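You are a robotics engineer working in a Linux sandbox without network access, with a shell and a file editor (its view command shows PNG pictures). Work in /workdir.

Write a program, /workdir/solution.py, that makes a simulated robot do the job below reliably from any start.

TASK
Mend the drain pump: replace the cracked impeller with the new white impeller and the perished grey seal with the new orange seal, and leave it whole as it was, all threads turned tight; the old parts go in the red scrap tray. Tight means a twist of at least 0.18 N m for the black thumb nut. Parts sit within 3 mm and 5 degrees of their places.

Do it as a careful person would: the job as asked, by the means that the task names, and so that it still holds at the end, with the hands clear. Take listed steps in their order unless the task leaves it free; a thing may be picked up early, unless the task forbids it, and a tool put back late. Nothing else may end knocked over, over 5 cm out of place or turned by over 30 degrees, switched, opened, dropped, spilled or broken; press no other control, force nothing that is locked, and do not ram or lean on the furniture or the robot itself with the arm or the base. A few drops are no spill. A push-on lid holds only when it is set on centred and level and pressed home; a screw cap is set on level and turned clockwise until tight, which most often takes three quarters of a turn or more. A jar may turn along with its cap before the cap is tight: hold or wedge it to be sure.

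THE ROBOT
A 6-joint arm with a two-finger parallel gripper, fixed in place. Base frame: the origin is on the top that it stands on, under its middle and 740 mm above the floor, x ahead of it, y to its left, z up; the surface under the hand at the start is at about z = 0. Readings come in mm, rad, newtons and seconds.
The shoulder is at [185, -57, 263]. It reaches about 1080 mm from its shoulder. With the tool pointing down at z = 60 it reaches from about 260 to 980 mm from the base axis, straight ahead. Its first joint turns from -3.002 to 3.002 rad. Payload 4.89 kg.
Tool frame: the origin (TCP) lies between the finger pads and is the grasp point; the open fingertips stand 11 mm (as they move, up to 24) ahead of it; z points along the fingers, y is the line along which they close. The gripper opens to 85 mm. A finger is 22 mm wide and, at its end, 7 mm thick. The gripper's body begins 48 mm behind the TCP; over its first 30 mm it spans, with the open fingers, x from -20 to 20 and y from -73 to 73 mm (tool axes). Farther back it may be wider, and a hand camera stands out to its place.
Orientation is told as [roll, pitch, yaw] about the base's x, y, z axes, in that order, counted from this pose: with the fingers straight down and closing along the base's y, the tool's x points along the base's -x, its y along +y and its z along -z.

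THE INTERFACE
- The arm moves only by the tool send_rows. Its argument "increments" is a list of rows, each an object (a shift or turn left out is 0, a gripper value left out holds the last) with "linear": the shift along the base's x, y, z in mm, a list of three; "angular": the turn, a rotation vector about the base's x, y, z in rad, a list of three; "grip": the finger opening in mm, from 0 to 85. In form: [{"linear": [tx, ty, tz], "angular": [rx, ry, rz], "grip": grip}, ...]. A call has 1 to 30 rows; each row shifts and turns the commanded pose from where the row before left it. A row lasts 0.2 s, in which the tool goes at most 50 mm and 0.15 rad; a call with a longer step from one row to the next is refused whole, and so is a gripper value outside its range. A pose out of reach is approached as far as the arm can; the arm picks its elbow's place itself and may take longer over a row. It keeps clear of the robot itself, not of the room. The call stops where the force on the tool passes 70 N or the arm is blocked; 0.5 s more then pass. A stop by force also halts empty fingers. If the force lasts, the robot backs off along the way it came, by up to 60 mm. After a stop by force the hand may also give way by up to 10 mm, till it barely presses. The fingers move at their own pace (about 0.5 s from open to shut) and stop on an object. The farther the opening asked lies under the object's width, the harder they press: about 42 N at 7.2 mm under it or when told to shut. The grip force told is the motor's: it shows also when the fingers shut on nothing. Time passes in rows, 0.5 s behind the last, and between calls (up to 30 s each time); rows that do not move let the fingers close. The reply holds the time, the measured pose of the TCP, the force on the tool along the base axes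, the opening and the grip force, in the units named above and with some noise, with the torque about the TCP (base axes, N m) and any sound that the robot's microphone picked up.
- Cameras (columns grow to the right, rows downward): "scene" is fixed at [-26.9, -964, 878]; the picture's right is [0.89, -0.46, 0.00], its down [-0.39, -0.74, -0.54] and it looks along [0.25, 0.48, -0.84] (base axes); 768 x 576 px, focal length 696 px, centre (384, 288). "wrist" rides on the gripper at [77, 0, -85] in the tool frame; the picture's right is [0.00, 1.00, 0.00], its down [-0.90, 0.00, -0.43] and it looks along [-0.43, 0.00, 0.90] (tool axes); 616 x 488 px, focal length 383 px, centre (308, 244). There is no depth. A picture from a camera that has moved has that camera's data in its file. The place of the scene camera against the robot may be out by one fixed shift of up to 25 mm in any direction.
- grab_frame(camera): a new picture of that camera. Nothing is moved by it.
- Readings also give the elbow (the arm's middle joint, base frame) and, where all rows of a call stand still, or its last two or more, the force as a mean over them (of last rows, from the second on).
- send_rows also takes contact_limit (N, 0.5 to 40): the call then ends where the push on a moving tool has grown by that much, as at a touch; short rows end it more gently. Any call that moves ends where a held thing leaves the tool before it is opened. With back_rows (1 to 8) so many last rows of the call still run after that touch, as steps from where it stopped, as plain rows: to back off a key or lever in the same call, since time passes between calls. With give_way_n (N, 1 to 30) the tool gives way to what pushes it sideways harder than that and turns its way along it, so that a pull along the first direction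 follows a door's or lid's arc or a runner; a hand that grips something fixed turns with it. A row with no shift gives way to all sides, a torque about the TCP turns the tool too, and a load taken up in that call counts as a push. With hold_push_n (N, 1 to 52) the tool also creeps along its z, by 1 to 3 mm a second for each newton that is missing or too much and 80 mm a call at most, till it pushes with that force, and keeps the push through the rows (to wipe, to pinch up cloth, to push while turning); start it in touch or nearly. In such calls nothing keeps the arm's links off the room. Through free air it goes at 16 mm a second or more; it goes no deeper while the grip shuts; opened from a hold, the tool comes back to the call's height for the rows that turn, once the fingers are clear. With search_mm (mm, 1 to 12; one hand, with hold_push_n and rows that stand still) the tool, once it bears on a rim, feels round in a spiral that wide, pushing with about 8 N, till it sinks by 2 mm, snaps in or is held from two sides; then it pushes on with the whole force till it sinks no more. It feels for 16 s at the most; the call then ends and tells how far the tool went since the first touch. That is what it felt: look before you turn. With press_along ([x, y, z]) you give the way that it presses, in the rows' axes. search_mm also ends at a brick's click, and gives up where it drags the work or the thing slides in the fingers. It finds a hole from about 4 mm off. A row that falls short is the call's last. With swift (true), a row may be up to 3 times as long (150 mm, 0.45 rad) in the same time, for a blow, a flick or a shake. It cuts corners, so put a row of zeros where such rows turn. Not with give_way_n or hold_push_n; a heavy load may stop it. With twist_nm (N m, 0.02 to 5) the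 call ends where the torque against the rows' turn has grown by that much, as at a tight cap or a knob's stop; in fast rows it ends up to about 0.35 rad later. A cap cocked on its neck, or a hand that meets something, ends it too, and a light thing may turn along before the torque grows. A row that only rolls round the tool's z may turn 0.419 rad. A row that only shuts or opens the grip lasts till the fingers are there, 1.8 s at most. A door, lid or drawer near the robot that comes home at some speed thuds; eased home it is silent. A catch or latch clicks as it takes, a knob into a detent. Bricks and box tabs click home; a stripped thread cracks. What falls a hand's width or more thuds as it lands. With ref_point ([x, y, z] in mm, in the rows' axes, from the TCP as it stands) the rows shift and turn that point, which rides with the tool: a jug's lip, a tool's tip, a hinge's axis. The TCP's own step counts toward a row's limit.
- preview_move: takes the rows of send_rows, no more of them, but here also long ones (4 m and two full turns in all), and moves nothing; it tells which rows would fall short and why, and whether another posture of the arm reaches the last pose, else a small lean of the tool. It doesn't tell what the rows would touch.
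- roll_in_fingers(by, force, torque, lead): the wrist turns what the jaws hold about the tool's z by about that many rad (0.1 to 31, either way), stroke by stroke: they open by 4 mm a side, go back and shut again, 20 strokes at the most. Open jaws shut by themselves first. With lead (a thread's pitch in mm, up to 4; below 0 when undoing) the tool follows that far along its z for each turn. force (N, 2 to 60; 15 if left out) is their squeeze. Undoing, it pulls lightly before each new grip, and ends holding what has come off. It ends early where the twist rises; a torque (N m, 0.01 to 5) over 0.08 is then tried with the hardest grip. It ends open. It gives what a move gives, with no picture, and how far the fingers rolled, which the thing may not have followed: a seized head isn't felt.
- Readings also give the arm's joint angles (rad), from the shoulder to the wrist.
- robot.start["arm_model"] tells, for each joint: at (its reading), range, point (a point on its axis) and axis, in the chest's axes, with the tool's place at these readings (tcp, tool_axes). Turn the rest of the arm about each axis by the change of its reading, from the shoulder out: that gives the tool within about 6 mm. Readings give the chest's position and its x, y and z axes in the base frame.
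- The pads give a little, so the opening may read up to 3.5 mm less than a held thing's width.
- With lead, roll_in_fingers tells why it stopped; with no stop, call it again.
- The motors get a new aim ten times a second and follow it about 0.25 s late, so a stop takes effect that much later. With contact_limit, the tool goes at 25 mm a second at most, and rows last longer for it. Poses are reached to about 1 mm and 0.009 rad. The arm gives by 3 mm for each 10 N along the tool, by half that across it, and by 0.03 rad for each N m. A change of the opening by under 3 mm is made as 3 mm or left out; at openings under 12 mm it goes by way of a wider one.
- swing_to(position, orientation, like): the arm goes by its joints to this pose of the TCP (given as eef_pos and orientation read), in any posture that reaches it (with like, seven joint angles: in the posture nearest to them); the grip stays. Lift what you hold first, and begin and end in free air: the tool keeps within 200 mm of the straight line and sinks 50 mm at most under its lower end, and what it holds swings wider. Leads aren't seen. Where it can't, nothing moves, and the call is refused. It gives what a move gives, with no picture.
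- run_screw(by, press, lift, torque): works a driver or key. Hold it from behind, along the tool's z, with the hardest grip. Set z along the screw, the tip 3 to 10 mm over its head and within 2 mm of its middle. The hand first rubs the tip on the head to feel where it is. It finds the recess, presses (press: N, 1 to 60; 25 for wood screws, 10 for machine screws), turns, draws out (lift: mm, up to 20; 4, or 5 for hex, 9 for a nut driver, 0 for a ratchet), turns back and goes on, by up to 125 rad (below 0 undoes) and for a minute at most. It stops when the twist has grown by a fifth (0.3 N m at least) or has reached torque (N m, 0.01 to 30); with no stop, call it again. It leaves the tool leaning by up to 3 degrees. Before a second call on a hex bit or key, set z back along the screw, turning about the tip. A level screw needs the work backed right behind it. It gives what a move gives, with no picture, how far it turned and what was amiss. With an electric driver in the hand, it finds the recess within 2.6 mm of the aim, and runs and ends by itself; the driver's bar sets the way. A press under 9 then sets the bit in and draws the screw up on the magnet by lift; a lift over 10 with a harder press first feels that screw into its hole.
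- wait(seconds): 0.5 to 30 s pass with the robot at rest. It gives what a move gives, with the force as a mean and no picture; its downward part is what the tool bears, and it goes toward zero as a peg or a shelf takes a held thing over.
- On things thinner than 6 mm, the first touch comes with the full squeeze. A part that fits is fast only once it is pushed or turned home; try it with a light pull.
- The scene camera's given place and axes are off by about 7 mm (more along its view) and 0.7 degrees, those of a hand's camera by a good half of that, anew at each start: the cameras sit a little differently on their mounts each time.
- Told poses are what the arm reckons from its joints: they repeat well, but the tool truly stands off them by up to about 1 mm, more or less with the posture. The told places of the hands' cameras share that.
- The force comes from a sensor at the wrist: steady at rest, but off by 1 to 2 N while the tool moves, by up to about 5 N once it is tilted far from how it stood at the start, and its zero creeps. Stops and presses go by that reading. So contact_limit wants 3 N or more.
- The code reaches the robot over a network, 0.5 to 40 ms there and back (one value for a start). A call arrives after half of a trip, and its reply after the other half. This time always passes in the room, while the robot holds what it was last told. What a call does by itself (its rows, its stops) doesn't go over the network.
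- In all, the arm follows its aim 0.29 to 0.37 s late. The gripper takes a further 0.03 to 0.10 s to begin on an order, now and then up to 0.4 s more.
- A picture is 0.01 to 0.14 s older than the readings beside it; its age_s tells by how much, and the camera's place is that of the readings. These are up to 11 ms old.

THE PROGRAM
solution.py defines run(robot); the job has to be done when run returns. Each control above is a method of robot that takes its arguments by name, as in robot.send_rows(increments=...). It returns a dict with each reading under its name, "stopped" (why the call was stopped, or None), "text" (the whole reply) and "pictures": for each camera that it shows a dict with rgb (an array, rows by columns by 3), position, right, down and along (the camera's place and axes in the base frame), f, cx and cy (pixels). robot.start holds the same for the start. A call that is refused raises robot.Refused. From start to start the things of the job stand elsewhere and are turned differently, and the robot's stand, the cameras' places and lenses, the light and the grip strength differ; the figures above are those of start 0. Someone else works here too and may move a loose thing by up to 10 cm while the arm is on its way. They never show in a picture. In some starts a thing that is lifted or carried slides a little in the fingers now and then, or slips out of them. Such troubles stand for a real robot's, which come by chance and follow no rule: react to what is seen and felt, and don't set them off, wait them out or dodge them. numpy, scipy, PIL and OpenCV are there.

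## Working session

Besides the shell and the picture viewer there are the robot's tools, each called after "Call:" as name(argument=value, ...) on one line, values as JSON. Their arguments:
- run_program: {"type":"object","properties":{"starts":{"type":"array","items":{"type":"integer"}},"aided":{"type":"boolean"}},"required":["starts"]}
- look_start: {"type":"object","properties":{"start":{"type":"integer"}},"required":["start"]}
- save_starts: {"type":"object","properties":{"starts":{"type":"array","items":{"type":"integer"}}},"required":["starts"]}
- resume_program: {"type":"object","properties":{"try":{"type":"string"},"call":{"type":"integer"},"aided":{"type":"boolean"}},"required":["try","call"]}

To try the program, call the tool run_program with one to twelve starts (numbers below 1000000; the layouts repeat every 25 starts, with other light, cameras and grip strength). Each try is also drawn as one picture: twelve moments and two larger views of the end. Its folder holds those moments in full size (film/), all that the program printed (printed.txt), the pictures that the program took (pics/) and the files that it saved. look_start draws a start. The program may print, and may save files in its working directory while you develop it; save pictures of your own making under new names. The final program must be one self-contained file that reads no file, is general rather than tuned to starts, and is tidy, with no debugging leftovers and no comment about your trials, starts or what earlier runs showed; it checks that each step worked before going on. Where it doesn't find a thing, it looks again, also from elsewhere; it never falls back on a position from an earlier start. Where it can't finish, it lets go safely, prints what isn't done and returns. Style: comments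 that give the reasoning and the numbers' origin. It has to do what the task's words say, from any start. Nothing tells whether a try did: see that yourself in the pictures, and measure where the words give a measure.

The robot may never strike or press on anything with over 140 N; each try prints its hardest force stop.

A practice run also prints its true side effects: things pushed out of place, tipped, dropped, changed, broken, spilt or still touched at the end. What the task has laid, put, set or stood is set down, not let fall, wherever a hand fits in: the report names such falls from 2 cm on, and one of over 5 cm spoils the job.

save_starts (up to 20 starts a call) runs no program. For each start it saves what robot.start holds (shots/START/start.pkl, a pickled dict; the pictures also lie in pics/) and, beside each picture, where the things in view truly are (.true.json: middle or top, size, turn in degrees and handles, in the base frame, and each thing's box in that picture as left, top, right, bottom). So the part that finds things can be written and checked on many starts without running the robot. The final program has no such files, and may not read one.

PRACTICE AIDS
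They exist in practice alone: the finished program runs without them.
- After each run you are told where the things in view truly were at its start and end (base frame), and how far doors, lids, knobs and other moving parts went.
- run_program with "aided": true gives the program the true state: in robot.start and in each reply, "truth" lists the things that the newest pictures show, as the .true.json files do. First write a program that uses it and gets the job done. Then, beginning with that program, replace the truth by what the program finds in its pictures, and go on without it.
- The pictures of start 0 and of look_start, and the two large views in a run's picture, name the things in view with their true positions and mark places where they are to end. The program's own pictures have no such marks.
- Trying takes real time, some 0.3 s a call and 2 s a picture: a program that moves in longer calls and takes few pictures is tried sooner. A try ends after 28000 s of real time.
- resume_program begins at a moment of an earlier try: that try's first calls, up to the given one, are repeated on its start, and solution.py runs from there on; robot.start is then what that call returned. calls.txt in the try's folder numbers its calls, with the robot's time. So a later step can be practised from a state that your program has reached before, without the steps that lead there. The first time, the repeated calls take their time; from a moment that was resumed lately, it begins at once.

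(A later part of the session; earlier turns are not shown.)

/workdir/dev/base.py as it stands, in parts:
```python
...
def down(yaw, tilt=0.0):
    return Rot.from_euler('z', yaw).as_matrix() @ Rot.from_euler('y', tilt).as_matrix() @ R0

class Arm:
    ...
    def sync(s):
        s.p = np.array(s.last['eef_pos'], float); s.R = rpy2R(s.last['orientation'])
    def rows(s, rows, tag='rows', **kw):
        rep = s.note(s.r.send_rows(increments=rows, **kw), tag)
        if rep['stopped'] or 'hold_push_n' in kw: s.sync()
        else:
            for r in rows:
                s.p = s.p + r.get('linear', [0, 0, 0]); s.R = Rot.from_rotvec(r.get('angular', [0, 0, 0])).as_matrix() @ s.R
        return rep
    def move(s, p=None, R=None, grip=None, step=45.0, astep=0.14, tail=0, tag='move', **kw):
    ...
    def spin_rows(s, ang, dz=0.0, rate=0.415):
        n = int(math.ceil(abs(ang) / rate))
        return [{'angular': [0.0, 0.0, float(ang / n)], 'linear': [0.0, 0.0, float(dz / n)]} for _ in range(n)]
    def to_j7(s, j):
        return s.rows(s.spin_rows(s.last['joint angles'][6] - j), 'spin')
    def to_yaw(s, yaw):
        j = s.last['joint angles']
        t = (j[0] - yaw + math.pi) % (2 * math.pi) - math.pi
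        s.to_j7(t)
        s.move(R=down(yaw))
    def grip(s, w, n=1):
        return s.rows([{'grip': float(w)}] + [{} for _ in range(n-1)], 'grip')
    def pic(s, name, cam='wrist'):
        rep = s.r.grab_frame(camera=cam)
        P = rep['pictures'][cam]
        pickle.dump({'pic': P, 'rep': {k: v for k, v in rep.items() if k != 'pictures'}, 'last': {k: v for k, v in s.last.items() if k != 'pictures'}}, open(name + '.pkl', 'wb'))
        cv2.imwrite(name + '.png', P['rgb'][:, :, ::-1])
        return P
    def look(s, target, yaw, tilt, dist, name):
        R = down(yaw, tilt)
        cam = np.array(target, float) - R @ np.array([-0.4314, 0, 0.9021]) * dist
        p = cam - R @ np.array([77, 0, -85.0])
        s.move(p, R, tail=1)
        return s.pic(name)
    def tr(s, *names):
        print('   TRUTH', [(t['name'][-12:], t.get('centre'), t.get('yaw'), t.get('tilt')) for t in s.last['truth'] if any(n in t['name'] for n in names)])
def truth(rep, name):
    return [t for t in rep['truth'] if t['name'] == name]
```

```bash
cd /workdir; R=$(ls -d runs/* | tail -1); cat > dev/show.sh <<'EOF'
#!/bin/bash
sed -e 's/, /,/g' -e 's/ j7 [-0-9.]*//' -e 's/ w[0-9]* / /' -e "s/('pump motor',\[246.0,-473.0,70.0\],-76.0,0),//" -e 's/\.0\([],]\)/\1/g' $1/printed.txt | sed -E 's/\] \[[-0-9.]+,[-0-9.]+,[-0-9.]+\] F/] F/' | cut -c1-${2:-190} | awk '/^   TRUTH/{printf "  %s", substr($0,10); next} {printf "\n%s", $0}'
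EOF
chmod +x dev/show.sh; dev/show.sh $R; tail -1 $R/printed.txt | cut -c1-50
```

```text
move t=233.4 [191.8,-695,185.6] F [-0.1,0.1,-0.4] T [-0.03,0,0.01] g 14.8 42.1  
move t=234.7 [192.7,-695.1,57.7] F [-0.1,-0.2,0.6] T [0.02,-0.01,0.01] g 14.8 41.9  
move t=236.7 [192.4,-695.2,51] F [0.1,0,0.9] T [-0.01,0.02,0.03] g 14.8 41.5 stopped in row 7: the force on the tool changed by as much as was asked; th 
grip t=237.7 [192.5,-695.2,51] F [0.08,-0.04,0.43] T [0,-0.01,0.03] g 26.3 0.1  
move t=239.2 [191.4,-694.5,199.8] F [0.1,0,-0.2] T [-0.03,0.01,0.01] g 26.3 0.0    [('ked impeller',[193,-696,25],-77,0)]
move t=241.1 [245.3,-472,199.7] F [0,-0.3,-0.1] T [0.05,-0.01,0] g 68.5 0.0  
move t=242.4 [245.7,-472.3,129.4] F [0.2,0.2,0.1] T [-0.05,0.02,0.02] g 68.5 0.1  
move t=243.9 [245.7,-472.3,95.3] F [-0.1,-0.1,0.1] T [0.01,-0.03,0.04] g 68.5 0.0  
grip t=245.4 [245.7,-472.2,95.6] F [0.15,-0.19,0.38] T [0.05,-0.12,-0.06] g 55.9 41.9  
move t=246.7 [245.9,-471.9,98.6] F [0.01,0.18,-3.49] T [0.07,0,0.02] g 55.9 42.0    [('ed grey seal',[246,-472,84],-76,0)]
move t=248.0 [245.9,-472.1,103.6] F [-0.06,-0.4,-1.58] T [0.04,-0.04,0.01] g 55.9 41.8    [('ed grey seal',[246,-473,89],-76,0)]
move t=249.3 [245.7,-472,107.8] F [0.17,0.12,-0.87] T [0,0.04,0] g 55.9 41.9    [('ed grey seal',[246,-473,93],-76,0)]
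move t=250.6 [245.9,-471.8,111.8] F [0.14,-0.12,-0.77] T [0.03,-0.01,0] g 55.9 42.3    [('ed grey seal',[246,-472,97],-76,0)]
move t=251.8 [245.8,-471.9,115.8] F [-0.2,-0.31,-0.89] T [0.04,-0.03,-0.01] g 55.9 41.0    [('ed grey seal',[246,-472,101],-76,0)]
move t=253.8 [245.7,-471.8,119.3] F [0.06,0,-0.85] T [0.01,0.01,0.01] g 55.5 41.8    [('ed grey seal',[246,-472,102],-76,1)]
move t=255.8 [245.8,-471.7,123.4] F [0.14,-0.27,-0.73] T [0.04,-0.01,-0.01] g 50.0 42.6    [('ed grey seal',[246,-472,102],-76,0)]
move t=256.8 [245.8,-472.2,127.5] F [0,0.2,-0.36] T [-0.03,-0.01,0.01] g 0.0 31.0 stopped in row 3: the held thing left the tool; the commanded pose is now t   [('ed grey seal',[236,-476,89],-76,19)]
DROPPED; again
grip t=258.3 [245.8,-472.2,127.5] F [-0.01,0.26,-0.35] T [-0.02,-0.04,0.01] g 68.5 0.1  
move t=259.8 [244.2,-472.9,100] F [-4.4,-0.7,8.1] T [-0.09,0.33,0.02] g 69.2 4.7  
grip t=261.3 [243.2,-473.9,105.5] F [-8.3,1.71,19.37] T [0,0.71,0.05] g 52.5 15.9  
move t=262.6 [243.7,-473.6,105.8] F [-7.47,-0.15,13.34] T [-0.07,0.55,0.02] g 52.5 15.4    [('ed grey seal',[242,-474,88],-77,17)]
move t=263.8 [244.7,-473.3,107.3] F [-2.36,-0.63,5.96] T [-0.06,0.22,0] g 50.7 9.1    [('ed grey seal',[242,-474,89],-77,18)]
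move t=264.8 [245.7,-472.3,108.9] F [0.07,0.14,-0.14] T [0,0.05,0.03] g 48.5 0.0 stopped in row 3: the held thing left the tool; the commanded pose is now t   [('ed grey seal',[242,-474,89],-76,18)]
DROPPED; wall
move t=266.4 [245.6,-472.5,150] F [-0.3,-0.2,-0.7] T [0,-0.05,-0.02] g 15.5 0.1  
move t=267.2 [265.7,-468.3,150.3] F [-0.1,0,-0.3] T [-0.02,-0.03,0] g 15.5 0.1  
move t=269.3 [266.3,-468.1,124.7] F [-0.2,0.6,-0.3] T [-0.09,-0.05,0.01] g 15.5 0.0 stopped in row 8: the force on the tool changed by as much as was asked; th 
grip t=270.8 [265.8,-467.6,125.3] F [0.02,0.19,-0.36] T [-0.02,-0.03,0.01] g 0.0 34.3  
move t=272.1 [265.5,-467.9,133.3] F [0.43,-0.11,-0.95] T [0.04,0.1,0.01] g 0.0 33.8    [('ed grey seal',[226,-478,93],-76,4)]
move t=273.4 [265.5,-467.6,141.2] F [0.27,0.05,-0.54] T [-0.02,-0.02,0] g 0.0 33.7    [('ed grey seal',[226,-478,93],-76,4)]
move t=274.7 [265.5,-467.7,149.1] F [0.16,-0.03,-0.32] T [-0.02,0.01,0] g 0.0 33.5    [('ed grey seal',[226,-478,93],-76,4)]
move t=276.0 [265.6,-467.6,157.4] F [-0.26,0.27,-0.57] T [-0.02,-0.06,0] g 0.0 33.9    [('ed grey seal',[226,-478,93],-76,4)]
move t=277.3 [265.6,-467.3,165.5] F [0.25,-0.35,-0.5] T [0.06,0.04,-0.01] g 0.0 33.8    [('ed grey seal',[226,-478,93],-76,4)]
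move t=278.4 [265.5,-467.6,186.8] F [0.3,-0.2,-0.7] T [0.02,0.02,-0.01] g 0.0 33.7    [('ed grey seal',[226,-478,93],-76,4)]
move t=281.4 [190.8,-754.3,186.8] F [0.1,-0.3,-0.6] T [0.05,0.02,0] g 0.0 33.9    [('ed grey seal',[226,-478,93],-76,4)]
move t=283.0 [191.1,-754.7,48.7] F [0,0.4,-0.2] T [-0.05,-0.01,-0.01] g 0.0 34.0  
move t=285.8 [191.6,-754.7,36.5] F [-0.3,0,0.4] T [-0.03,-0.06,0.01] g 0.0 34.0 stopped in row 11: the force on the tool changed by as much as was asked; t 
move t=286.6 [191.6,-754.7,36.6] F [-0.1,-0.5,0.3] T [0.06,-0.04,0.02] g 0.0 33.7  
grip t=287.7 [191.6,-754.8,36.9] F [0.16,-0.08,0.22] T [0.04,0,0] g 14.1 0.1  
move t=289.2 [191.2,-754.7,200.5] F [-0.1,-0.3,-0.5] T [0.07,-0.05,0.02] g 14.1 0.0    [('ed grey seal',[226,-478,93],-76,4)]
move t=290.5 [183.7,-703.8,154.3] F [-0.1,-0.3,0] T [0.05,-0.03,0.03] g 14.1 0.0  
move t=292.4 [245.6,-472.3,220.6] F [-0.2,0,-0.5] T [-0.01,-0.06,0.01] g 85.1 0.0  
move t=294.1 [253.8,-504.2,151.9] F [-0.1,0.4,-0.3] T [-0.1,-0.03,-0.01] g 85.1 0.0  
move t=295.8 [246,-472.7,170.6] F [-0.1,-0.5,-1] T [0.05,-0.03,-0.01] g 85.1 0.0  
move t=296.9 [246,-472.6,140.2] F [0.3,0.2,0.3] T [-0.02,0.03,0.01] g 85.1 0.0  
move t=297.8 [246,-472.2,170.4] F [0.2,-0.3,-0.9] T [0.03,0.02,0] g 85.1 0.0  
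move t=299.7 [389.5,-286.7,170.9] F [-0.1,-0.3,-0.2] T [0.04,-0.02,0.01] g 18.5 0.1  
move t=301.2 [389.5,-286.4,70.2] F [-0.1,-0.7,0.4] T [0.09,-0.03,0] g 18.5 0.1  
move t=302.1 [389.9,-286.7,41.5] F [-0.3,-0.6,-0.1] T [0.09,-0.04,0.01] g 18.5 0.1  
fine t=303.0 [389.5,-286.4,39.9] F [-0.1,-0.6,0] T [0.08,-0.01,0.02] g 18.5 0.1  
fine t=303.9 [389.5,-286.4,40] F [0,-0.9,-0.1] T [0.12,0.01,0.01] g 18.5 0.1  
grip t=305.6 [389.5,-287.5,40] F [-0.07,-0.42,0.03] T [0.04,-0.01,0.01] g 6.7 41.5    [(' orange seal',[366,-294,15],-44,0)]
move t=307.1 [389.5,-286.9,70.2] F [-0.1,-0.5,-0.7] T [0.07,-0.03,-0.01] g 6.7 41.4    [(' orange seal',[366,-294,46],-44,0)]
move t=308.4 [390.1,-287.3,175.5] F [0.1,-0.2,-1] T [0.03,0,0] g 6.7 41.6  
off [-23.1  -6.7 -24.5]
move t=310.1 [269.5,-467,175.5] F [0,-0.2,-0.2] T [0.01,-0.02,0.02] g 6.7 41.0  
move t=311.2 [270.2,-466.2,140.8] F [0,-0.4,0.3] T [0.07,-0.03,0] g 6.7 41.2    [(' orange seal',[247,-473,116],-44,0)]
move t=312.1 [270.4,-466.8,126] F [2,2.1,7.1] T [0.08,0.16,-0.04] g 6.7 40.7  
fine t=313.0 [270.4,-466.6,124.3] F [5.6,0.6,8.8] T [-0.01,0.11,0.05] g 6.7 41.6  
fine t=313.9 [269.9,-466.4,123.6] F [7.7,-0.5,8.7] T [0,0.07,0.08] g 7.0 41.1    [(' orange seal',[247,-473,104],-44,10)]
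move t=316.3 [269.4,-466.3,117.4] F [2.3,-0.6,1.8] T [0,-0.07,0.03] g 7.8 41.5 stopped in row 9: the force on the tool changed by as much as was asked; th   [(' orange seal',[246,-473,102],-46,21)]
move t=317.8 [269.2,-466.1,117.5] F [5.28,-0.74,5.64] T [-0.01,-0.12,0.02] g 7.8 42.0    [(' orange seal',[246,-473,102],-46,21)]
move t=319.3 [269.2,-466,117.4] F [5.69,-0.15,8.13] T [0.02,-0.11,0.04] g 7.8 42.5    [(' orange seal',[246,-473,102],-46,21)]
rows t=320.2 [269.2,-466,117.4] F [5.9,0,8.2] T [0,-0.09,0.05] g 7.8 41.8  
grip t=321.9 [269.8,-465.8,117.8] F [2.08,0.25,1.37] T [0.1,-0.06,0.02] g 12.9 0.0    [(' orange seal',[246,-473,102],-46,21)]
move t=323.0 [267,-465.1,134.4] F [0.2,0,-0.7] T [0.02,0.03,-0.01] g 13.3 0.0    [(' orange seal',[246,-473,102],-45,21)]
move t=324.1 [244.5,-472,134.6] F [0.4,0.1,-0.4] T [-0.02,0.06,0.02] g 45.1 0.1  
move t=325.8 [243.7,-474.1,130.2] F [-0.5,2.6,31.9] T [0.12,0.32,0.01] g 47.4 10.9  
move t=327.3 [244.1,-474.3,131.4] F [1.2,-1.7,5.5] T [0.01,0.02,0.02] g 45.1 2.4 stopped in row 5: the force on the tool changed by as much as was asked; th   [(' orange seal',[243,-475,104],-43,1)]
move t=328.8 [243.4,-473,131.2] F [-0.56,-1.65,9.13] T [-0.01,0.1,0.02] g 45.1 1.7    [(' orange seal',[243,-474,104],-43,1)]
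move t=330.2 [243.5,-473.4,130.9] F [-1.02,0.52,14.27] T [0.01,0.14,0.01] g 45.1 2.8    [(' orange seal',[243,-474,104],-43,1)]
move t=331.7 [243.8,-473.7,131.1] F [-1.16,1.1,17.33] T [0.08,0.18,0] g 45.5 3.7    [(' orange seal',[243,-474,104],-43,1)]
move t=333.2 [243.8,-473.7,130.8] F [-1.51,0.61,22.05] T [0.11,0.26,-0.01] g 45.9 5.7    [(' orange seal',[243,-475,104],-43,1)]
move t=334.7 [243.3,-473.9,130.6] F [-1.47,0.89,26.58] T [0.12,0.27,0.01] g 46.2 6.3    [(' orange seal',[243,-475,103],-43,1)]
move t=335.5 [246.1,-470.6,137.9] F [-0.2,-0.1,-0.8] T [0.02,-0.04,0] g 44.8 0.0 stopped in row 2: the held thing left the tool; the commanded pose is now t   [(' orange seal',[245,-473,102],-44,20)]
move t=336.7 [245.6,-472.6,190.4] F [0.1,0.3,-0.7] T [-0.05,0.01,-0.01] g 27.8 0.1  
move t=338.1 [128.1,-356.5,190.1] F [0,-0.3,-0.6] T [0.05,-0.01,-0.01] g 27.8 0.0  
move t=339.6 [128,-357.1,90.1] F [-0.3,-0.6,0.2] T [0.09,-0.07,0] g 27.8 0.0  
move t=340.6 [128.2,-356.8,47.3] F [-0.7,-0.4,-0.2] T [0.06,-0.12,0.01] g 27.8 0.1  
fine t=341.4 [127.8,-356.8,47.1] F [-0.2,-0.5,-0.1] T [0.09,-0.04,0.02] g 27.8 0.1  
grip t=342.9 [127.8,-356.8,47.4] F [-0.01,-0.1,0.67] T [0.06,0.02,-0.01] g 14.8 42.8  
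move t=344.3 [128.1,-356.9,179.7] F [0.2,-0.2,-1] T [0.02,0.03,-0.01] g 14.8 41.9  
move t=345.9 [246.6,-473.2,179.4] F [-0.4,0,-0.6] T [-0.02,-0.08,0] g 14.8 41.9    [('ite impeller',[246,-473,154],-75,0)]
move t=346.9 [245.1,-473.3,146] F [-1.4,-1,2.2] T [0.02,0.09,-0.01] g 14.8 41.9  
fine t=347.7 [246,-472.9,145.7] F [-3.6,-0.3,5.7] T [-0.02,0.07,-0.03] g 14.8 41.7  
fine t=348.6 [245.9,-472.8,145.7] F [-2.5,-1.6,5.5] T [-0.06,0.03,-0.01] g 14.8 42.3  
move t=349.9 [245.9,-472.3,145.3] F [-0.7,-1.4,1.4] T [-0.03,-0.04,-0.01] g 14.8 41.7 stopped in row 3: the force on the tool changed by as much as was asked; th   [('ite impeller',[246,-472,119],-75,1)]
move t=351.3 [246,-472.8,144.7] F [-2.51,0.14,4.19] T [0.05,0.05,0.02] g 14.8 41.8    [('ite impeller',[246,-473,119],-75,1)]
move t=352.8 [245.8,-472.6,144] F [-2.84,-1.35,6.12] T [-0.06,0.04,0.01] g 14.8 41.5    [('ite impeller',[246,-473,118],-75,1)]
move t=354.3 [244.8,-473,142.8] F [-3.94,-0.74,9.68] T [-0.05,0.15,0.01] g 14.8 42.4    [('ite impeller',[245,-473,117],-75,1)]
move t=355.8 [245.4,-473.5,142.1] F [-5.44,-0.53,11.33] T [-0.06,0.19,0.01] g 14.8 42.1    [('ite impeller',[245,-473,116],-75,1)]
move t=357.3 [245.3,-473.5,140.5] F [-4.12,-1.4,12.02] T [-0.05,0.14,0.02] g 14.8 41.8    [('ite impeller',[245,-473,114],-75,1)]
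move t=358.8 [246.3,-473.7,139.8] F [-2.07,0.7,15.71] T [0.11,-0.02,0.01] g 14.8 41.7    [('ite impeller',[246,-474,114],-75,1)]
move t=360.2 [246.8,-473.7,139.3] F [-0.7,1.18,18.97] T [0.14,-0.05,0] g 14.8 41.8    [('ite impeller',[247,-474,113],-75,1)]
move t=361.7 [246.7,-473.7,139] F [-0.5,2.42,24.17] T [0.17,-0.06,-0.01] g 14.8 41.6    [('ite impeller',[247,-474,113],-75,1)]
move t=363.2 [246.7,-473.7,138.9] F [-1.05,3.89,29.39] T [0.23,0,-0.01] g 14.8 42.1    [('ite impeller',[247,-474,113],-75,1)]
move t=364.7 [246.6,-473.7,138.6] F [-1.32,4.65,32] T [0.24,-0.03,0.01] g 14.8 42.0    [('ite impeller',[247,-474,113],-75,0)]   TRUTH [('pump motor', [246.0, -473.0, 70.0], -7
```

```bash
cd /workdir; cat > dev/e7.py <<'EOF'
def fine(a, p, n=2):
    a.move(p)
    for _ in range(n):
        e = np.array(p, float) - a.last['eef_pos']
        if np.abs(e).max() < 0.3: break
        a.rows([{'linear': list(map(float, e * 0.8))}], 'fine')
    a.sync()
def T(a, name):
    return truth(a.last, name)[0]
def run(robot):
    a = Arm(robot)
    C = np.array([245.9, -472.6]); Y = 0.25 - math.pi / 2
    ey = np.array([-math.sin(Y), math.cos(Y)])
    a.move([192, -695, 186], down(Y))
    a.move([192, -695, 58])
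    a.move([192, -695, 45], contact_limit=3, step=1.5)
    a.grip(26); a.move([192, -695, 200])
    a.move([*C, 200], grip=68); a.move([*C, 130], tail=1); a.pic('j2')
    a.move([*C, 96], step=10)
    a.grip(50, 2); z0 = a.last['eef_pos'][2]
    while a.last['eef_pos'][2] < z0 + 7:
        a.move(a.p + [0, 0, min(3, max(1, z0 + 7.3 - a.last['eef_pos'][2]))], tail=2); a.tr('perish')
    a.grip(68); a.tr('perish')
    a.move([*C, 135]); p = C + 24 * ey
    a.move([*p, 135], grip=14, tail=1); a.pic('j3'); a.tr('perish')
    fine(a, [*p, 124])
    a.move([*p, 113], step=1.5, contact_limit=3); a.pic('j4'); a.grip(0, 2); a.pic('j5')
    for k in range(3):
        a.move(a.p + [0, 0, 2], tail=2); a.tr('perish')
    a.move([*a.p[:2], 186], step=20); a.tr('perish')
    if T(a, 'perished grey seal')['centre'][2] < 120: return
    q = np.array([190, -762]) + 24 * ey
    a.move([*q, 186]); a.pic('j6'); a.tr('perish')
    a.move([*q, 52])
    a.move([*q, 35], contact_limit=3, step=1.5)
    a.grip(14); a.move([*q, 200]); a.tr('perish')
    a.look([192, -734, 13], Y, 0, 250, 't1')
    a.move([*C, 220], grip=85)
    a.look([*C, 92], Y, 0.445, 170, 'k0')
    a.move([*C, 170], down(Y), tail=1); a.pic('k1')
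    a.move([*C, 140], tail=1); a.pic('k2')
    S = np.array([366, -293]); p = S + 24.3 * ey
    a.move([*C, 170]); a.move([*p, 170], grip=16); a.move([*p, 70], tail=1); a.pic('l0')
    fine(a, [*p, 21 - 5 + 24.4])
    a.grip(0, 2)
    a.move([*p, 175]); t = T(a, 'new orange seal'); off = np.array(t['centre']) - a.last['eef_pos']; print('off', off)
    p = C - off[:2]
    a.move([*p, 175]); a.move([*p, 140], tail=1); a.pic('l3'); a.tr('orange')
    fine(a, [*p, 123]); a.pic('l4'); a.tr('orange')
    a.move([*p, 105], contact_limit=3, step=1.0); a.tr('orange', 'motor'); a.pic('l5')
    for k in range(2):
        a.move(a.p + [0, 0, -1.0], tail=3); a.tr('orange', 'motor')
        if a.last['mean force'][2] > 4: break
    a.grip(13, 2); a.tr('orange', 'motor')
    a.move([*p, 135], step=10); a.tr('orange', 'motor')
    a.move([*C, 135], grip=45, tail=1); a.pic('l6')
    a.move([*C, 122]); a.move([*C, 104], contact_limit=10, step=1.5); a.tr('orange', 'motor')
    for k in range(6):
        a.move(a.p + [0, 0, -3], tail=3); a.tr('orange', 'motor')
        if a.last['mean force'][2] > 25: break
    a.move([*C, 140], tail=1); a.pic('l7'); a.tr('orange', 'motor')
    if T(a, 'new orange seal')['centre'][2] > 83: return
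    I = np.array([128, -357]); yi = math.radians(-79)
    a.move([*C, 190], grip=28); a.move([*I, 190], down(yi)); a.move([*I, 90], tail=1); a.pic('m0')
    fine(a, [*I, 47]); a.grip(0, 2); a.pic('m1')
    a.move([*I, 180]); a.move([*C, 180], down(Y), tail=1); a.pic('m2'); a.tr('white')
    fine(a, [*C, 146]); a.pic('m3')
    a.move([*C, 122], contact_limit=4, step=1.0); a.tr('white', 'motor')
    for k in range(14):
        a.move(a.p + [0, 0, -2], tail=2); a.tr('white', 'motor')
        if a.last['mean force'][2] > 35: break
    a.sync(); a.pic('m4')
    a.rows([{'linear': [0, 0, 10]}]); a.sync()
    a.grip(26); a.move([*C, 200]); a.pic('m5'); a.tr('white', 'orange')
EOF
cat dev/base.py dev/e7.py > solution.py
```

```text
(no output)
```

Call:
resume_program(try="runs/007_start0", call=117, aided=true)

```text
start 0: the program ran to its end; ended at 351 s after 105 calls; force stops 0; side effects: none; picture: runs/010_start0/film.png
truly, at the start (base frame, mm): pump motor middle [246.0, -473.0, 70.0], turned -76.0 degrees; new orange seal middle [366.0, -293.0, 15.0], turned -47.0 degrees; grey pump chamber middle [233.0, -476.0, 110.0], turned -76.0 degrees; new white impeller middle [128.0, -357.0, 21.0], turned -79.0 degrees; black thumb nut middle [233.0, -420.0, 126.0], turned -76.0 degrees; black thumb nut middle [259.0, -525.0, 126.0], turned -76.0 degrees; tray top [192.0, -734.0, 13.0], turned -94.0 degrees
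truly, at the end (base frame, mm): pump motor middle [246.0, -473.0, 70.0], turned -76.0 degrees; new orange seal middle [246.0, -474.0, 81.0], turned -45.0 degrees; grey pump chamber middle [317.0, -664.0, 44.0], turned -77.0 degrees; new white impeller middle [246.0, -473.0, 100.0], turned -76.0 degrees; black thumb nut middle [251.0, -300.0, 18.0], turned -19.0 degrees; black thumb nut middle [250.0, -241.0, 18.0], turned -17.0 degrees; cracked impeller middle [192.0, -696.0, 25.0], turned -77.0 degrees; perished grey seal middle [189.0, -762.0, 19.0], turned -76.0 degrees; tray top [192.0, -734.0, 13.0], turned -94.0 degrees; pump repair board middle [257.0, -529.0, 5.0], turned -94.0 degrees; drain pump leaflet middle [527.0, -518.0, 133.0], turned -94.0 degrees; red scrap tray middle [192.0, -734.0, 23.0], turned -94.0 degrees
246.0, -472.0, 102.0], -76.0, 0)]
move t=338.8 w343 [246.1, -472.7, 127.2] [-0.004, -0.002, -1.325] F [-0.4, -0.7, 4.51] T [-0.04, 0.0, 0.0] g 14.8 42.0 j7 -0.138  
   TRUTH [('pump motor', [246.0, -473.0, 70.0], -76.0, 0), ('ite impeller', [246.0, -472.0, 102.0], -76.0, 0)]
move t=340.1 w349 [245.7, -473.0, 127.1] [0.0, -0.002, -1.323] F [1.31, 0.85, 9.66] T [0.04, -0.04, 0.0] g 14.8 42.0 j7 -0.14  
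   TRUTH [('pump motor', [246.0, -473.0, 70.0], -76.0, 0), ('ite impeller', [246.0, -473.0, 101.0], -76.0, 0)]
move t=341.4 w355 [246.0, -473.3, 127.1] [-0.003, -0.002, -1.325] F [-0.87, 1.14, 14.5] T [0.04, -0.01, 0.0] g 14.8 41.8 j7 -0.138  
   TRUTH [('pump motor', [246.0, -473.0, 70.0], -76.0, 0), ('ite impeller', [246.0, -473.0, 101.0], -76.0, 0)]
move t=342.7 w362 [246.2, -473.6, 127.2] [-0.002, -0.004, -1.323] F [0.47, 1.36, 19.3] T [0.06, -0.02, 0.0] g 14.8 41.6 j7 -0.138  
   TRUTH [('pump motor', [246.0, -473.0, 70.0], -76.0, 0), ('ite impeller', [246.0, -473.0, 101.0], -76.0, 0)]
move t=344.0 w370 [246.2, -473.7, 127.1] [-0.002, -0.004, -1.323] F [0.42, 3.09, 24.48] T [0.13, -0.01, 0.0] g 14.8 41.5 j7 -0.138  
   TRUTH [('pump motor', [246.0, -473.0, 70.0], -76.0, 0), ('ite impeller', [246.0, -473.0, 101.0], -76.0, 0)]
move t=345.3 w381 [246.0, -473.3, 125.9] [-0.002, -0.002, -1.323] F [0.28, 5.12, 27.68] T [0.12, 0.01, 0.01] g 14.8 41.5 j7 -0.14  {'heard': 'snap'}
   TRUTH [('pump motor', [246.0, -473.0, 70.0], -76.0, 0), ('ite impeller', [246.0, -473.0, 100.0], -76.0, 0)]
move t=346.5 w389 [246.0, -473.3, 125.8] [-0.002, -0.004, -1.323] F [0.21, 5.63, 32.01] T [0.11, 0.0, 0.0] g 14.8 42.1 j7 -0.138  
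   TRUTH [('pump motor', [246.0, -473.0, 70.0], -76.0, 0), ('ite impeller', [246.0, -473.0, 100.0], -76.0, 0)]
move t=347.8 w400 [246.1, -473.3, 125.8] [-0.002, -0.004, -1.323] F [-0.02, 7.05, 37.11] T [0.15, 0.02, 0.0] g 14.8 41.8 j7 -0.138  
   TRUTH [('pump motor', [246.0, -473.0, 70.0], -76.0, 0), ('ite impeller', [246.0, -473.0, 100.0], -76.0, 0)]
rows t=348.8 w408 [246.0, -473.3, 125.8] [-0.002, -0.006, -1.325] F [1.3, 0.0, 11.9] T [-0.09, 0.0, -0.02] g 14.8 41.9 j7 -0.138  
grip t=350.3 w412 [246.0, -473.2, 125.7] [-0.002, -0.006, -1.325] F [0.07, 0.1, 0.31] T [-0.03, -0.01, 0.02] g 26.3 0.0 j7 -0.138  
move t=351.3 w413 [245.8, -471.8, 195.4] [-0.004, 0.004, -1.325] F [-0.5, 0.1, -0.5] T [-0.02, -0.06, -0.01] g 26.3 0.1 j7 -0.138  
   TRUTH [(' orange seal', [246.0, -474.0, 81.0], -45.0, 0), ('ite impeller', [246.0, -473.0, 100.0], -76.0, 0)]
```

```bash
cd /workdir; R=$(ls -d runs/* | tail -1); dev/show.sh $R | tail -n +8 | grep -v "^fine"
```

```text
move t=242.4 [246.4,-472.6,129.5] F [0.3,0.1,0.1] T [-0.03,0.05,0.01] g 68.5 0.1  
move t=243.9 [246.5,-472.3,95.8] F [0,-0.1,0] T [0,-0.02,0.03] g 68.5 0.1  
grip t=245.9 [246.3,-472.4,96.5] F [-0.47,0.51,2.36] T [-0.09,0.17,0.04] g 55.9 25.0  
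move t=247.2 [246,-472.1,97.7] F [-0.13,-0.2,-3.18] T [-0.01,-0.04,0.02] g 55.9 24.7    [('ed grey seal',[246,-472,83],-76,0)]
move t=248.5 [246.2,-472,101.2] F [-0.23,-0.09,-3.34] T [0.04,-0.05,0.02] g 55.9 24.6    [('ed grey seal',[246,-472,86],-76,0)]
move t=249.8 [246.2,-472.1,104.2] F [0,0,-1.65] T [0.01,-0.01,-0.02] g 55.9 24.8    [('ed grey seal',[246,-472,89],-76,0)]
grip t=250.8 [246.2,-472.1,104.2] F [-0.07,-0.08,-0.69] T [0.01,-0.01,-0.02] g 68.1 0.0    [('ed grey seal',[246,-472,89],-76,0)]
move t=251.7 [246.1,-471.7,134.8] F [-0.2,0,-0.7] T [-0.01,-0.04,-0.02] g 68.1 0.0  
move t=253.5 [269.3,-466.1,134.6] F [-0.2,-0.2,-0.6] T [0.01,-0.05,0.01] g 14.4 0.1    [('ed grey seal',[246,-472,89],-76,0)]
move t=254.4 [269.6,-466.4,124.1] F [0.2,-0.2,0] T [0.05,0.01,0] g 14.4 0.0  
move t=258.5 [269,-466.3,112.8] F [-0.3,-0.5,-0.3] T [0.08,-0.05,0] g 14.4 0.0  
grip t=259.8 [269,-466.3,112.7] F [-0.16,-0.37,-0.22] T [0.08,-0.08,0.02] g 6.7 41.8  
move t=261.2 [268.7,-466.3,114.8] F [-0.01,-0.2,-0.49] T [0.03,-0.02,0] g 6.7 41.8    [('ed grey seal',[245,-473,91],-76,0)]
move t=262.4 [268.9,-466.4,116.7] F [-0.22,-0.27,-0.63] T [0.05,0,0] g 6.7 41.1    [('ed grey seal',[245,-473,93],-76,0)]
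move t=263.7 [268.8,-466.2,118.5] F [0.12,-0.04,-0.69] T [-0.02,0,0.01] g 6.7 41.3    [('ed grey seal',[245,-473,95],-76,0)]
move t=265.2 [268.9,-465.7,185.6] F [-0.1,-0.1,-0.8] T [0,-0.04,-0.02] g 6.7 41.4    [('ed grey seal',[245,-472,162],-76,0)]
move t=267.3 [212.7,-754.8,186.1] F [0.1,0.3,-0.5] T [-0.06,0.01,0] g 6.7 41.9    [('ed grey seal',[189,-761,163],-76,0)]
move t=268.6 [212.9,-755.3,51.7] F [0.2,0,-0.1] T [0.01,0.02,0] g 6.7 41.8  
move t=271.1 [212.8,-755.2,42.7] F [0.2,0.1,0.8] T [-0.03,0.01,0.03] g 6.7 41.2 stopped in row 10: the force on the tool changed by as much as was asked; t 
grip t=272.1 [212.8,-755.2,42.7] F [0.13,0.18,0.21] T [-0.04,0.02,0.03] g 14.1 0.1  
move t=273.6 [213.4,-755.5,199.3] F [-0.1,-0.3,-0.7] T [0.04,-0.03,-0.01] g 14.1 0.0    [('ed grey seal',[189,-762,19],-76,0)]
move t=274.9 [184.3,-703.6,153.1] F [0.1,-0.4,0.1] T [0.06,-0.02,0] g 14.1 0.1  
move t=276.9 [245.8,-472.1,219.7] F [0.3,-0.4,-0.1] T [0.06,0.03,0.01] g 85.1 0.1  
move t=278.5 [254,-503.5,151.5] F [0.2,0.7,-0.6] T [-0.11,0.01,0.02] g 85.1 0.2  
move t=280.3 [246.3,-472.1,170.5] F [-0.3,-0.3,-0.6] T [0.04,-0.04,0.01] g 85.1 0.0  
move t=281.4 [246.2,-472.1,139.9] F [0.4,0.1,-0.2] T [0,0.07,0.03] g 85.1 0.0  
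move t=282.3 [246,-471.9,169.7] F [0,0.1,-0.6] T [-0.01,-0.01,0.01] g 85.1 0.0  
move t=284.2 [389.4,-286.5,170] F [-0.5,-0.8,-0.1] T [0.09,-0.09,0] g 16.3 0.1  
move t=285.7 [389.5,-286.9,69.9] F [0.1,0.1,-0.2] T [-0.03,0.01,0.02] g 16.3 0.0  
move t=286.6 [389.2,-287,40.5] F [0.1,-0.2,-0.3] T [0.02,-0.01,0.01] g 16.3 0.1  
grip t=288.8 [389.4,-286.9,40.4] F [-0.06,-0.23,-0.02] T [0.06,-0.05,0.02] g 6.7 41.6  
move t=290.1 [389,-286.7,174.6] F [0,0.2,-0.7] T [-0.03,0,0] g 6.7 41.5  
off [-23.   -6.3 -24.6]
move t=291.8 [269,-466.5,174.7] F [0,0.4,-0.5] T [-0.06,-0.01,-0.01] g 6.7 41.2  
move t=292.9 [269,-466.2,139.8] F [-0.2,0.1,0.3] T [-0.02,-0.05,0.01] g 6.7 41.2    [(' orange seal',[246,-473,115],-45,0)]
move t=293.8 [269.1,-466.6,123.5] F [-0.1,-0.2,-0.4] T [0.02,-0.03,0] g 6.7 40.8  
move t=298.4 [268.7,-466,115.3] F [0.2,-0.6,0.4] T [0.07,-0.02,0.01] g 6.7 41.0 stopped in row 11: the force on the tool changed by as much as was asked; t   [(' orange seal',[245,-473,90],-45,0)]
move t=299.9 [268.8,-466,115.3] F [0.03,0.36,2.54] T [0.06,0,0.02] g 6.7 41.5    [(' orange seal',[245,-473,90],-45,0)]
move t=301.4 [268.6,-466.4,114.2] F [0.08,0.37,2.85] T [0.06,0.03,0] g 6.7 40.9    [(' orange seal',[245,-473,89],-45,1)]
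grip t=302.7 [268.7,-466.3,113.1] F [-0.27,-0.31,0.27] T [0.03,-0.06,0.02] g 12.9 0.1    [(' orange seal',[245,-473,89],-45,1)]
move t=303.9 [268.8,-466.1,135] F [0,-0.2,-0.9] T [0.03,-0.01,0.03] g 12.9 0.0    [(' orange seal',[245,-473,89],-45,1)]
move t=305.0 [245.7,-472.7,135.1] F [0.4,0,-0.4] T [0,0.05,0.01] g 44.8 0.0  
move t=306.0 [245.7,-472.5,121.4] F [-0.2,-0.3,0.3] T [0.03,-0.03,0] g 44.8 0.0  
move t=308.8 [246,-472.8,111.1] F [-0.1,-0.4,0.1] T [0.03,-0.06,0] g 44.8 0.1 stopped in row 12: the force on the tool changed by as much as was asked; t   [(' orange seal',[246,-473,83],-45,1)]
move t=310.3 [245.9,-472.9,110.9] F [-0.35,1.31,7.11] T [0.14,-0.04,-0.01] g 45.1 0.9    [(' orange seal',[246,-473,83],-45,1)]
move t=311.8 [245.9,-472.8,109.3] F [-0.53,2.51,10.65] T [0.13,-0.03,0] g 45.1 1.8    [(' orange seal',[246,-473,82],-45,1)]
move t=313.2 [245.9,-472.8,108.2] F [-0.76,4.36,15.83] T [0.08,-0.03,0.01] g 45.5 3.4    [(' orange seal',[246,-473,81],-45,0)]
move t=314.7 [245.9,-472.8,108] F [-1.12,6.24,23.22] T [0.15,-0.03,0.01] g 46.2 5.6    [(' orange seal',[246,-473,81],-45,0)]
move t=316.2 [245.8,-472.9,107.8] F [-1.53,8.43,30.89] T [0.2,-0.01,0] g 47.4 7.7    [(' orange seal',[246,-474,81],-45,0)]
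move t=317.0 [245.8,-472.3,140.1] F [-0.1,-0.8,-0.2] T [0.1,-0.03,-0.02] g 44.8 0.1 stopped in row 2: the held thing left the tool; the commanded pose is now t   [(' orange seal',[246,-474,81],-45,0)]
move t=318.2 [245.6,-472.1,190.2] F [0.3,-0.4,-0.9] T [0.06,0.03,0.01] g 28.1 0.1  
move t=319.6 [128.4,-356.9,190.1] F [0.1,-0.2,-0.2] T [0.01,-0.02,0.03] g 28.1 0.0  
move t=321.1 [127.5,-356.8,89.8] F [0.3,-0.6,-0.2] T [0.09,0.03,0] g 28.1 0.1  
move t=322.1 [128.3,-356.6,47.1] F [0.1,-0.8,-0.3] T [0.1,-0.02,0.01] g 28.1 0.1  
grip t=325.1 [127.6,-357.4,47.1] F [0.02,-0.24,0.22] T [0.07,0.02,0.01] g 14.8 42.5  
move t=327.4 [127.7,-357.5,180.2] F [-0.2,-0.4,-0.7] T [0.05,-0.03,0.01] g 14.8 41.7  
move t=330.0 [245.7,-472.6,179.7] F [-0.3,0.4,-0.7] T [-0.07,-0.06,0] g 14.8 41.8    [('ite impeller',[246,-472,154],-76,0)]
move t=330.9 [246.2,-472.1,146.3] F [0.1,0.1,0.3] T [0,0.01,0.01] g 14.8 41.9  
move t=337.6 [245.8,-472.9,127.3] F [0.4,-0.3,0.6] T [-0.02,-0.01,0] g 14.8 41.8 stopped in row 22: the force on the tool changed by as much as was asked; t   [('ite impeller',[246,-472,102],-76,0)]
move t=338.8 [246.1,-472.7,127.2] F [-0.4,-0.7,4.51] T [-0.04,0,0] g 14.8 42.0    [('ite impeller',[246,-472,102],-76,0)]
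move t=340.1 [245.7,-473,127.1] F [1.31,0.85,9.66] T [0.04,-0.04,0] g 14.8 42.0    [('ite impeller',[246,-473,101],-76,0)]
move t=341.4 [246,-473.3,127.1] F [-0.87,1.14,14.5] T [0.04,-0.01,0] g 14.8 41.8    [('ite impeller',[246,-473,101],-76,0)]
move t=342.7 [246.2,-473.6,127.2] F [0.47,1.36,19.3] T [0.06,-0.02,0] g 14.8 41.6    [('ite impeller',[246,-473,101],-76,0)]
move t=344.0 [246.2,-473.7,127.1] F [0.42,3.09,24.48] T [0.13,-0.01,0] g 14.8 41.5    [('ite impeller',[246,-473,101],-76,0)]
move t=345.3 [246,-473.3,125.9] F [0.28,5.12,27.68] T [0.12,0.01,0.01] g 14.8 41.5  {'heard': 'snap'}  [('ite impeller',[246,-473,100],-76,0)]
move t=346.5 [246,-473.3,125.8] F [0.21,5.63,32.01] T [0.11,0,0] g 14.8 42.1    [('ite impeller',[246,-473,100],-76,0)]
move t=347.8 [246.1,-473.3,125.8] F [-0.02,7.05,37.11] T [0.15,0.02,0] g 14.8 41.8    [('ite impeller',[246,-473,100],-76,0)]
rows t=348.8 [246,-473.3,125.8] F [1.3,0,11.9] T [-0.09,0,-0.02] g 14.8 41.9  
grip t=350.3 [246,-473.2,125.7] F [0.07,0.1,0.31] T [-0.03,-0.01,0.02] g 26.3 0.0  
move t=351.3 [245.8,-471.8,195.4] F [-0.5,0.1,-0.5] T [-0.02,-0.06,-0.01] g 26.3 0.1    [(' orange seal',[246,-474,81],-45,0),('ite impeller',[246,-473,100],-76,0)]
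```

```bash
cd /workdir; tail -2 runs/010_start0/calls.txt; cat > dev/e8.py <<'EOF'
def fine(a, p, n=2):
    a.move(p)
    for _ in range(n):
        e = np.array(p, float) - a.last['eef_pos']
        if np.abs(e).max() < 0.3: break
        a.rows([{'linear': list(map(float, e * 0.8))}], 'fine')
    a.sync()
def T(a, name):
    return truth(a.last, name)[0]
def tq(a, n=3):
    v = [a.r.wait(seconds=0.5)['torque'][2] for _ in range(n)]
    print('   twist', v)
    return np.mean(v)
def run(robot):
    a = Arm(robot)
    C = np.array([245.9, -472.6])
    a.move([329.5, -661, 200], down(0.246), grip=45); a.move([329.5, -661, 130], tail=1); a.pic('c0')
    fine(a, [329.5, -661, 86.7]); a.grip(0)
    a.move([329.5, -661, 235]); a.move([*C, 235], down(0.255), tail=1); a.pic('c1'); a.tr('chamber')
    fine(a, [*C, 200]); a.pic('c2'); a.tr('chamber')
    fine(a, [*C, 178]); a.pic('c3'); a.tr('chamber')
    a.move([*C, 148], contact_limit=5, step=1.5); a.tr('chamber', 'orange')
    for k in range(5):
        a.move(a.p + [0, 0, -2], tail=2); a.tr('chamber', 'orange')
        if a.last['mean force'][2] > 12: break
    a.grip(45); a.move([*C, 200]); a.pic('c4'); a.tr('chamber', 'orange')
    for n, (src, st) in enumerate([((250.5, -300.2), (232.9, -420.3)), ((249.9, -240.4), (258.8, -524.9))]):
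        a.move([*src, 200], down(0.25), grip=40); a.move([*src, 80], tail=1); a.pic('n%d0' % n)
        fine(a, [*src, 38.5]); a.grip(24, 2)
        a.move([*src, 185]); a.move([*st, 185]); a.to_j7(-2.85); a.pic('n%d1' % n); a.tr('nut')
        fine(a, [*st, 166]); a.pic('n%d2' % n); a.tr('nut')
        a.move([*st, 145], contact_limit=3, step=1.0); a.tr('nut')
        a.rows([{'linear': [0, 0, -0.5]}, {}, {}]); a.tr('nut')
        for k in range(9):
            if k: a.grip(24, 2)
            rep = a.rows(a.spin_rows(-5.7, -0.907) + [{}, {}], 'turn', twist_nm=0.1); a.tr('nut', 'motor')
            if rep['stopped']: break
            if k == 0:
                a.rows([{'linear': [0, 0, 2]}, {}, {}], 'pull'); a.tr('nut'); a.rows([{'linear': [0, 0, -2]}], 'unpull')
            a.rows([{'grip': 34}] + a.spin_rows(5.7), 'back')
            zt = [t for t in a.last['truth'] if 'nut' in t['name'] and np.hypot(*(np.array(t['centre'][:2]) - st)) < 10][0]['centre'][2]
            if abs(a.last['eef_pos'][2] - zt - 20.5) > 1.2: a.move([*st, zt + 20.5])
        tq(a)
        a.rows([{'grip': 34}]); a.to_j7(0.0); tq(a); a.grip(0, 2); tq(a)
        for k in range(16 if n == 0 else 0):
            a.rows(a.spin_rows(-0.05, 0, 0.025) + [{}], 'tight'); a.tr('nut', 'motor')
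            if 'heard' in a.last: break
        if n == 1:
            rep = a.rows(a.spin_rows(-1.2, -0.1, 0.04), 'tight', twist_nm=0.3); tq(a); a.tr('nut', 'motor')
        a.grip(40); a.move([*st, 200]); a.to_yaw(0.25)
EOF
cat dev/base.py dev/e8.py > solution.py
```

```text
221 351.3 s send_rows
222 351.4 s grab_frame
```

Call:
resume_program(try="runs/010_start0", call=222, aided=true)

```text
start 0: the program ran to its end; ended at 587 s after 144 calls; force stops 0; side effects: none; picture: runs/011_start0/film.png
truly, at the start (base frame, mm): pump motor middle [246.0, -473.0, 70.0], turned -76.0 degrees; new orange seal middle [366.0, -293.0, 15.0], turned -47.0 degrees; grey pump chamber middle [233.0, -476.0, 110.0], turned -76.0 degrees; new white impeller middle [128.0, -357.0, 21.0], turned -79.0 degrees; black thumb nut middle [233.0, -420.0, 126.0], turned -76.0 degrees; black thumb nut middle [259.0, -525.0, 126.0], turned -76.0 degrees; tray top [192.0, -734.0, 13.0], turned -94.0 degrees
truly, at the end (base frame, mm): pump motor middle [246.0, -473.0, 70.0], turned -76.0 degrees; new orange seal middle [246.0, -474.0, 81.0], turned -45.0 degrees; grey pump chamber middle [232.0, -475.0, 111.0], turned -77.0 degrees; black thumb nut middle [233.0, -420.0, 125.0], turned 163.0 degrees; black thumb nut middle [259.0, -525.0, 130.0], turned 111.0 degrees; cracked impeller middle [192.0, -696.0, 25.0], turned -77.0 degrees; perished grey seal middle [189.0, -762.0, 19.0], turned -76.0 degrees; tray top [192.0, -734.0, 13.0], turned -94.0 degrees; pump repair board middle [257.0, -529.0, 5.0], turned -94.0 degrees; drain pump leaflet middle [527.0, -518.0, 133.0], turned -94.0 degrees; red scrap tray middle [192.0, -734.0, 23.0], turned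 -94.0 degrees
 0.05] g 26.6 20.1 j7 2.85  
   TRUTH [('pump motor', [246.0, -473.0, 70.0], -76.0, 0), ('ck thumb nut', [233.0, -420.0, 125.0], 163.0, 0), ('ck thumb nut', [259.0, -525.0, 131.0], 77.0, 0)]
pull t=548.3 w1193 [258.7, -525.3, 151.5] [-0.005, 0.0, 1.986] F [-0.09, -0.74, -2.19] T [0.0, -0.11, 0.0] g 26.6 20.1 j7 2.845  
   TRUTH [('ck thumb nut', [233.0, -420.0, 125.0], 163.0, 0), ('ck thumb nut', [259.0, -525.0, 131.0], 77.0, 0)]
unpull t=549.1 w1197 [258.7, -525.3, 151.5] [-0.005, 0.0, 1.986] F [-0.4, 0.2, 0.1] T [0.04, -0.14, 0.03] g 26.6 19.7 j7 2.845  
back t=553.0 w1201 [258.8, -525.3, 150.8] [0.0, -0.004, 1.401] F [0.3, 0.0, 0.2] T [0.01, 0.01, 0.0] g 34.0 0.1 j7 -2.852  
grip t=554.5 w1207 [258.6, -525.3, 150.9] [0.0, -0.004, 1.401] F [0.0, -0.03, 0.43] T [-0.01, -0.02, -0.01] g 26.6 20.2 j7 -2.852  
turn t=559.6 w1231 [258.8, -525.0, 150.3] [0.002, 0.002, -3.112] F [0.1, -0.2, 0.2] T [0.01, -0.02, -0.01] g 26.6 20.1 j7 1.662 stopped in row 13: the torque grew by the amount asked; the commanded pose  
   TRUTH [('pump motor', [246.0, -473.0, 70.0], -76.0, 0), ('ck thumb nut', [233.0, -420.0, 125.0], 163.0, 0), ('ck thumb nut', [259.0, -525.0, 130.0], 179.0, 0)]
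   twist [0.0, -0.01, -0.01]
rows t=563.7 w1252 [258.8, -524.9, 150.2] [0.002, 0.002, -3.096] F [0.07, 0.06, 0.05] T [0.02, -0.01, 0.01] g 34.0 0.1 j7 1.646  
spin t=565.2 w1255 [258.7, -525.0, 150.2] [0.002, 0.0, -1.449] F [-0.1, 0.2, -0.2] T [-0.02, -0.01, 0.03] g 34.0 0.0 j7 -0.002  
   twist [0.03, 0.02, 0.02]
grip t=569.5 w1264 [258.8, -525.0, 150.2] [-0.002, 0.0, -1.45] F [-0.25, 0.28, 0.58] T [-0.03, 0.02, 0.04] g 26.6 41.8 j7 0.0  
   twist [0.03, 0.05, 0.05]
tight t=579.2 w1311 [258.7, -525.0, 150.1] [-0.002, 0.003, -2.646] F [-0.1, 0.4, 0.2] T [-0.08, -0.04, 0.08] g 26.6 41.8 j7 1.194  
   twist [0.04, 0.04, 0.04]
   TRUTH [('pump motor', [246.0, -473.0, 70.0], -76.0, 0), ('ck thumb nut', [233.0, -420.0, 125.0], 163.0, 0), ('ck thumb nut', [259.0, -525.0, 130.0], 111.0, 0)]
grip t=583.3 w1325 [258.7, -525.0, 150.0] [-0.002, 0.003, -2.646] F [0.05, 0.38, 0.07] T [-0.04, -0.04, 0.0] g 40.3 0.1 j7 1.194  
move t=584.4 w1326 [259.0, -524.6, 200.4] [0.0, 0.002, -2.646] F [-0.1, 0.3, -0.9] T [-0.04, -0.04, 0.02] g 40.3 0.0 j7 1.196  
spin t=586.4 w1328 [259.0, -524.7, 200.4] [0.002, -0.003, 0.248] F [-0.6, 0.0, -0.4] T [-0.03, -0.08, 0.02] g 40.3 0.1 j7 -1.698  
move t=587.3 w1330 [259.1, -524.5, 200.4] [-0.002, 0.0, 0.265] F [0.0, -0.2, -0.5] T [0.03, -0.01, 0.02] g 40.3 0.1 j7 -1.714
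```

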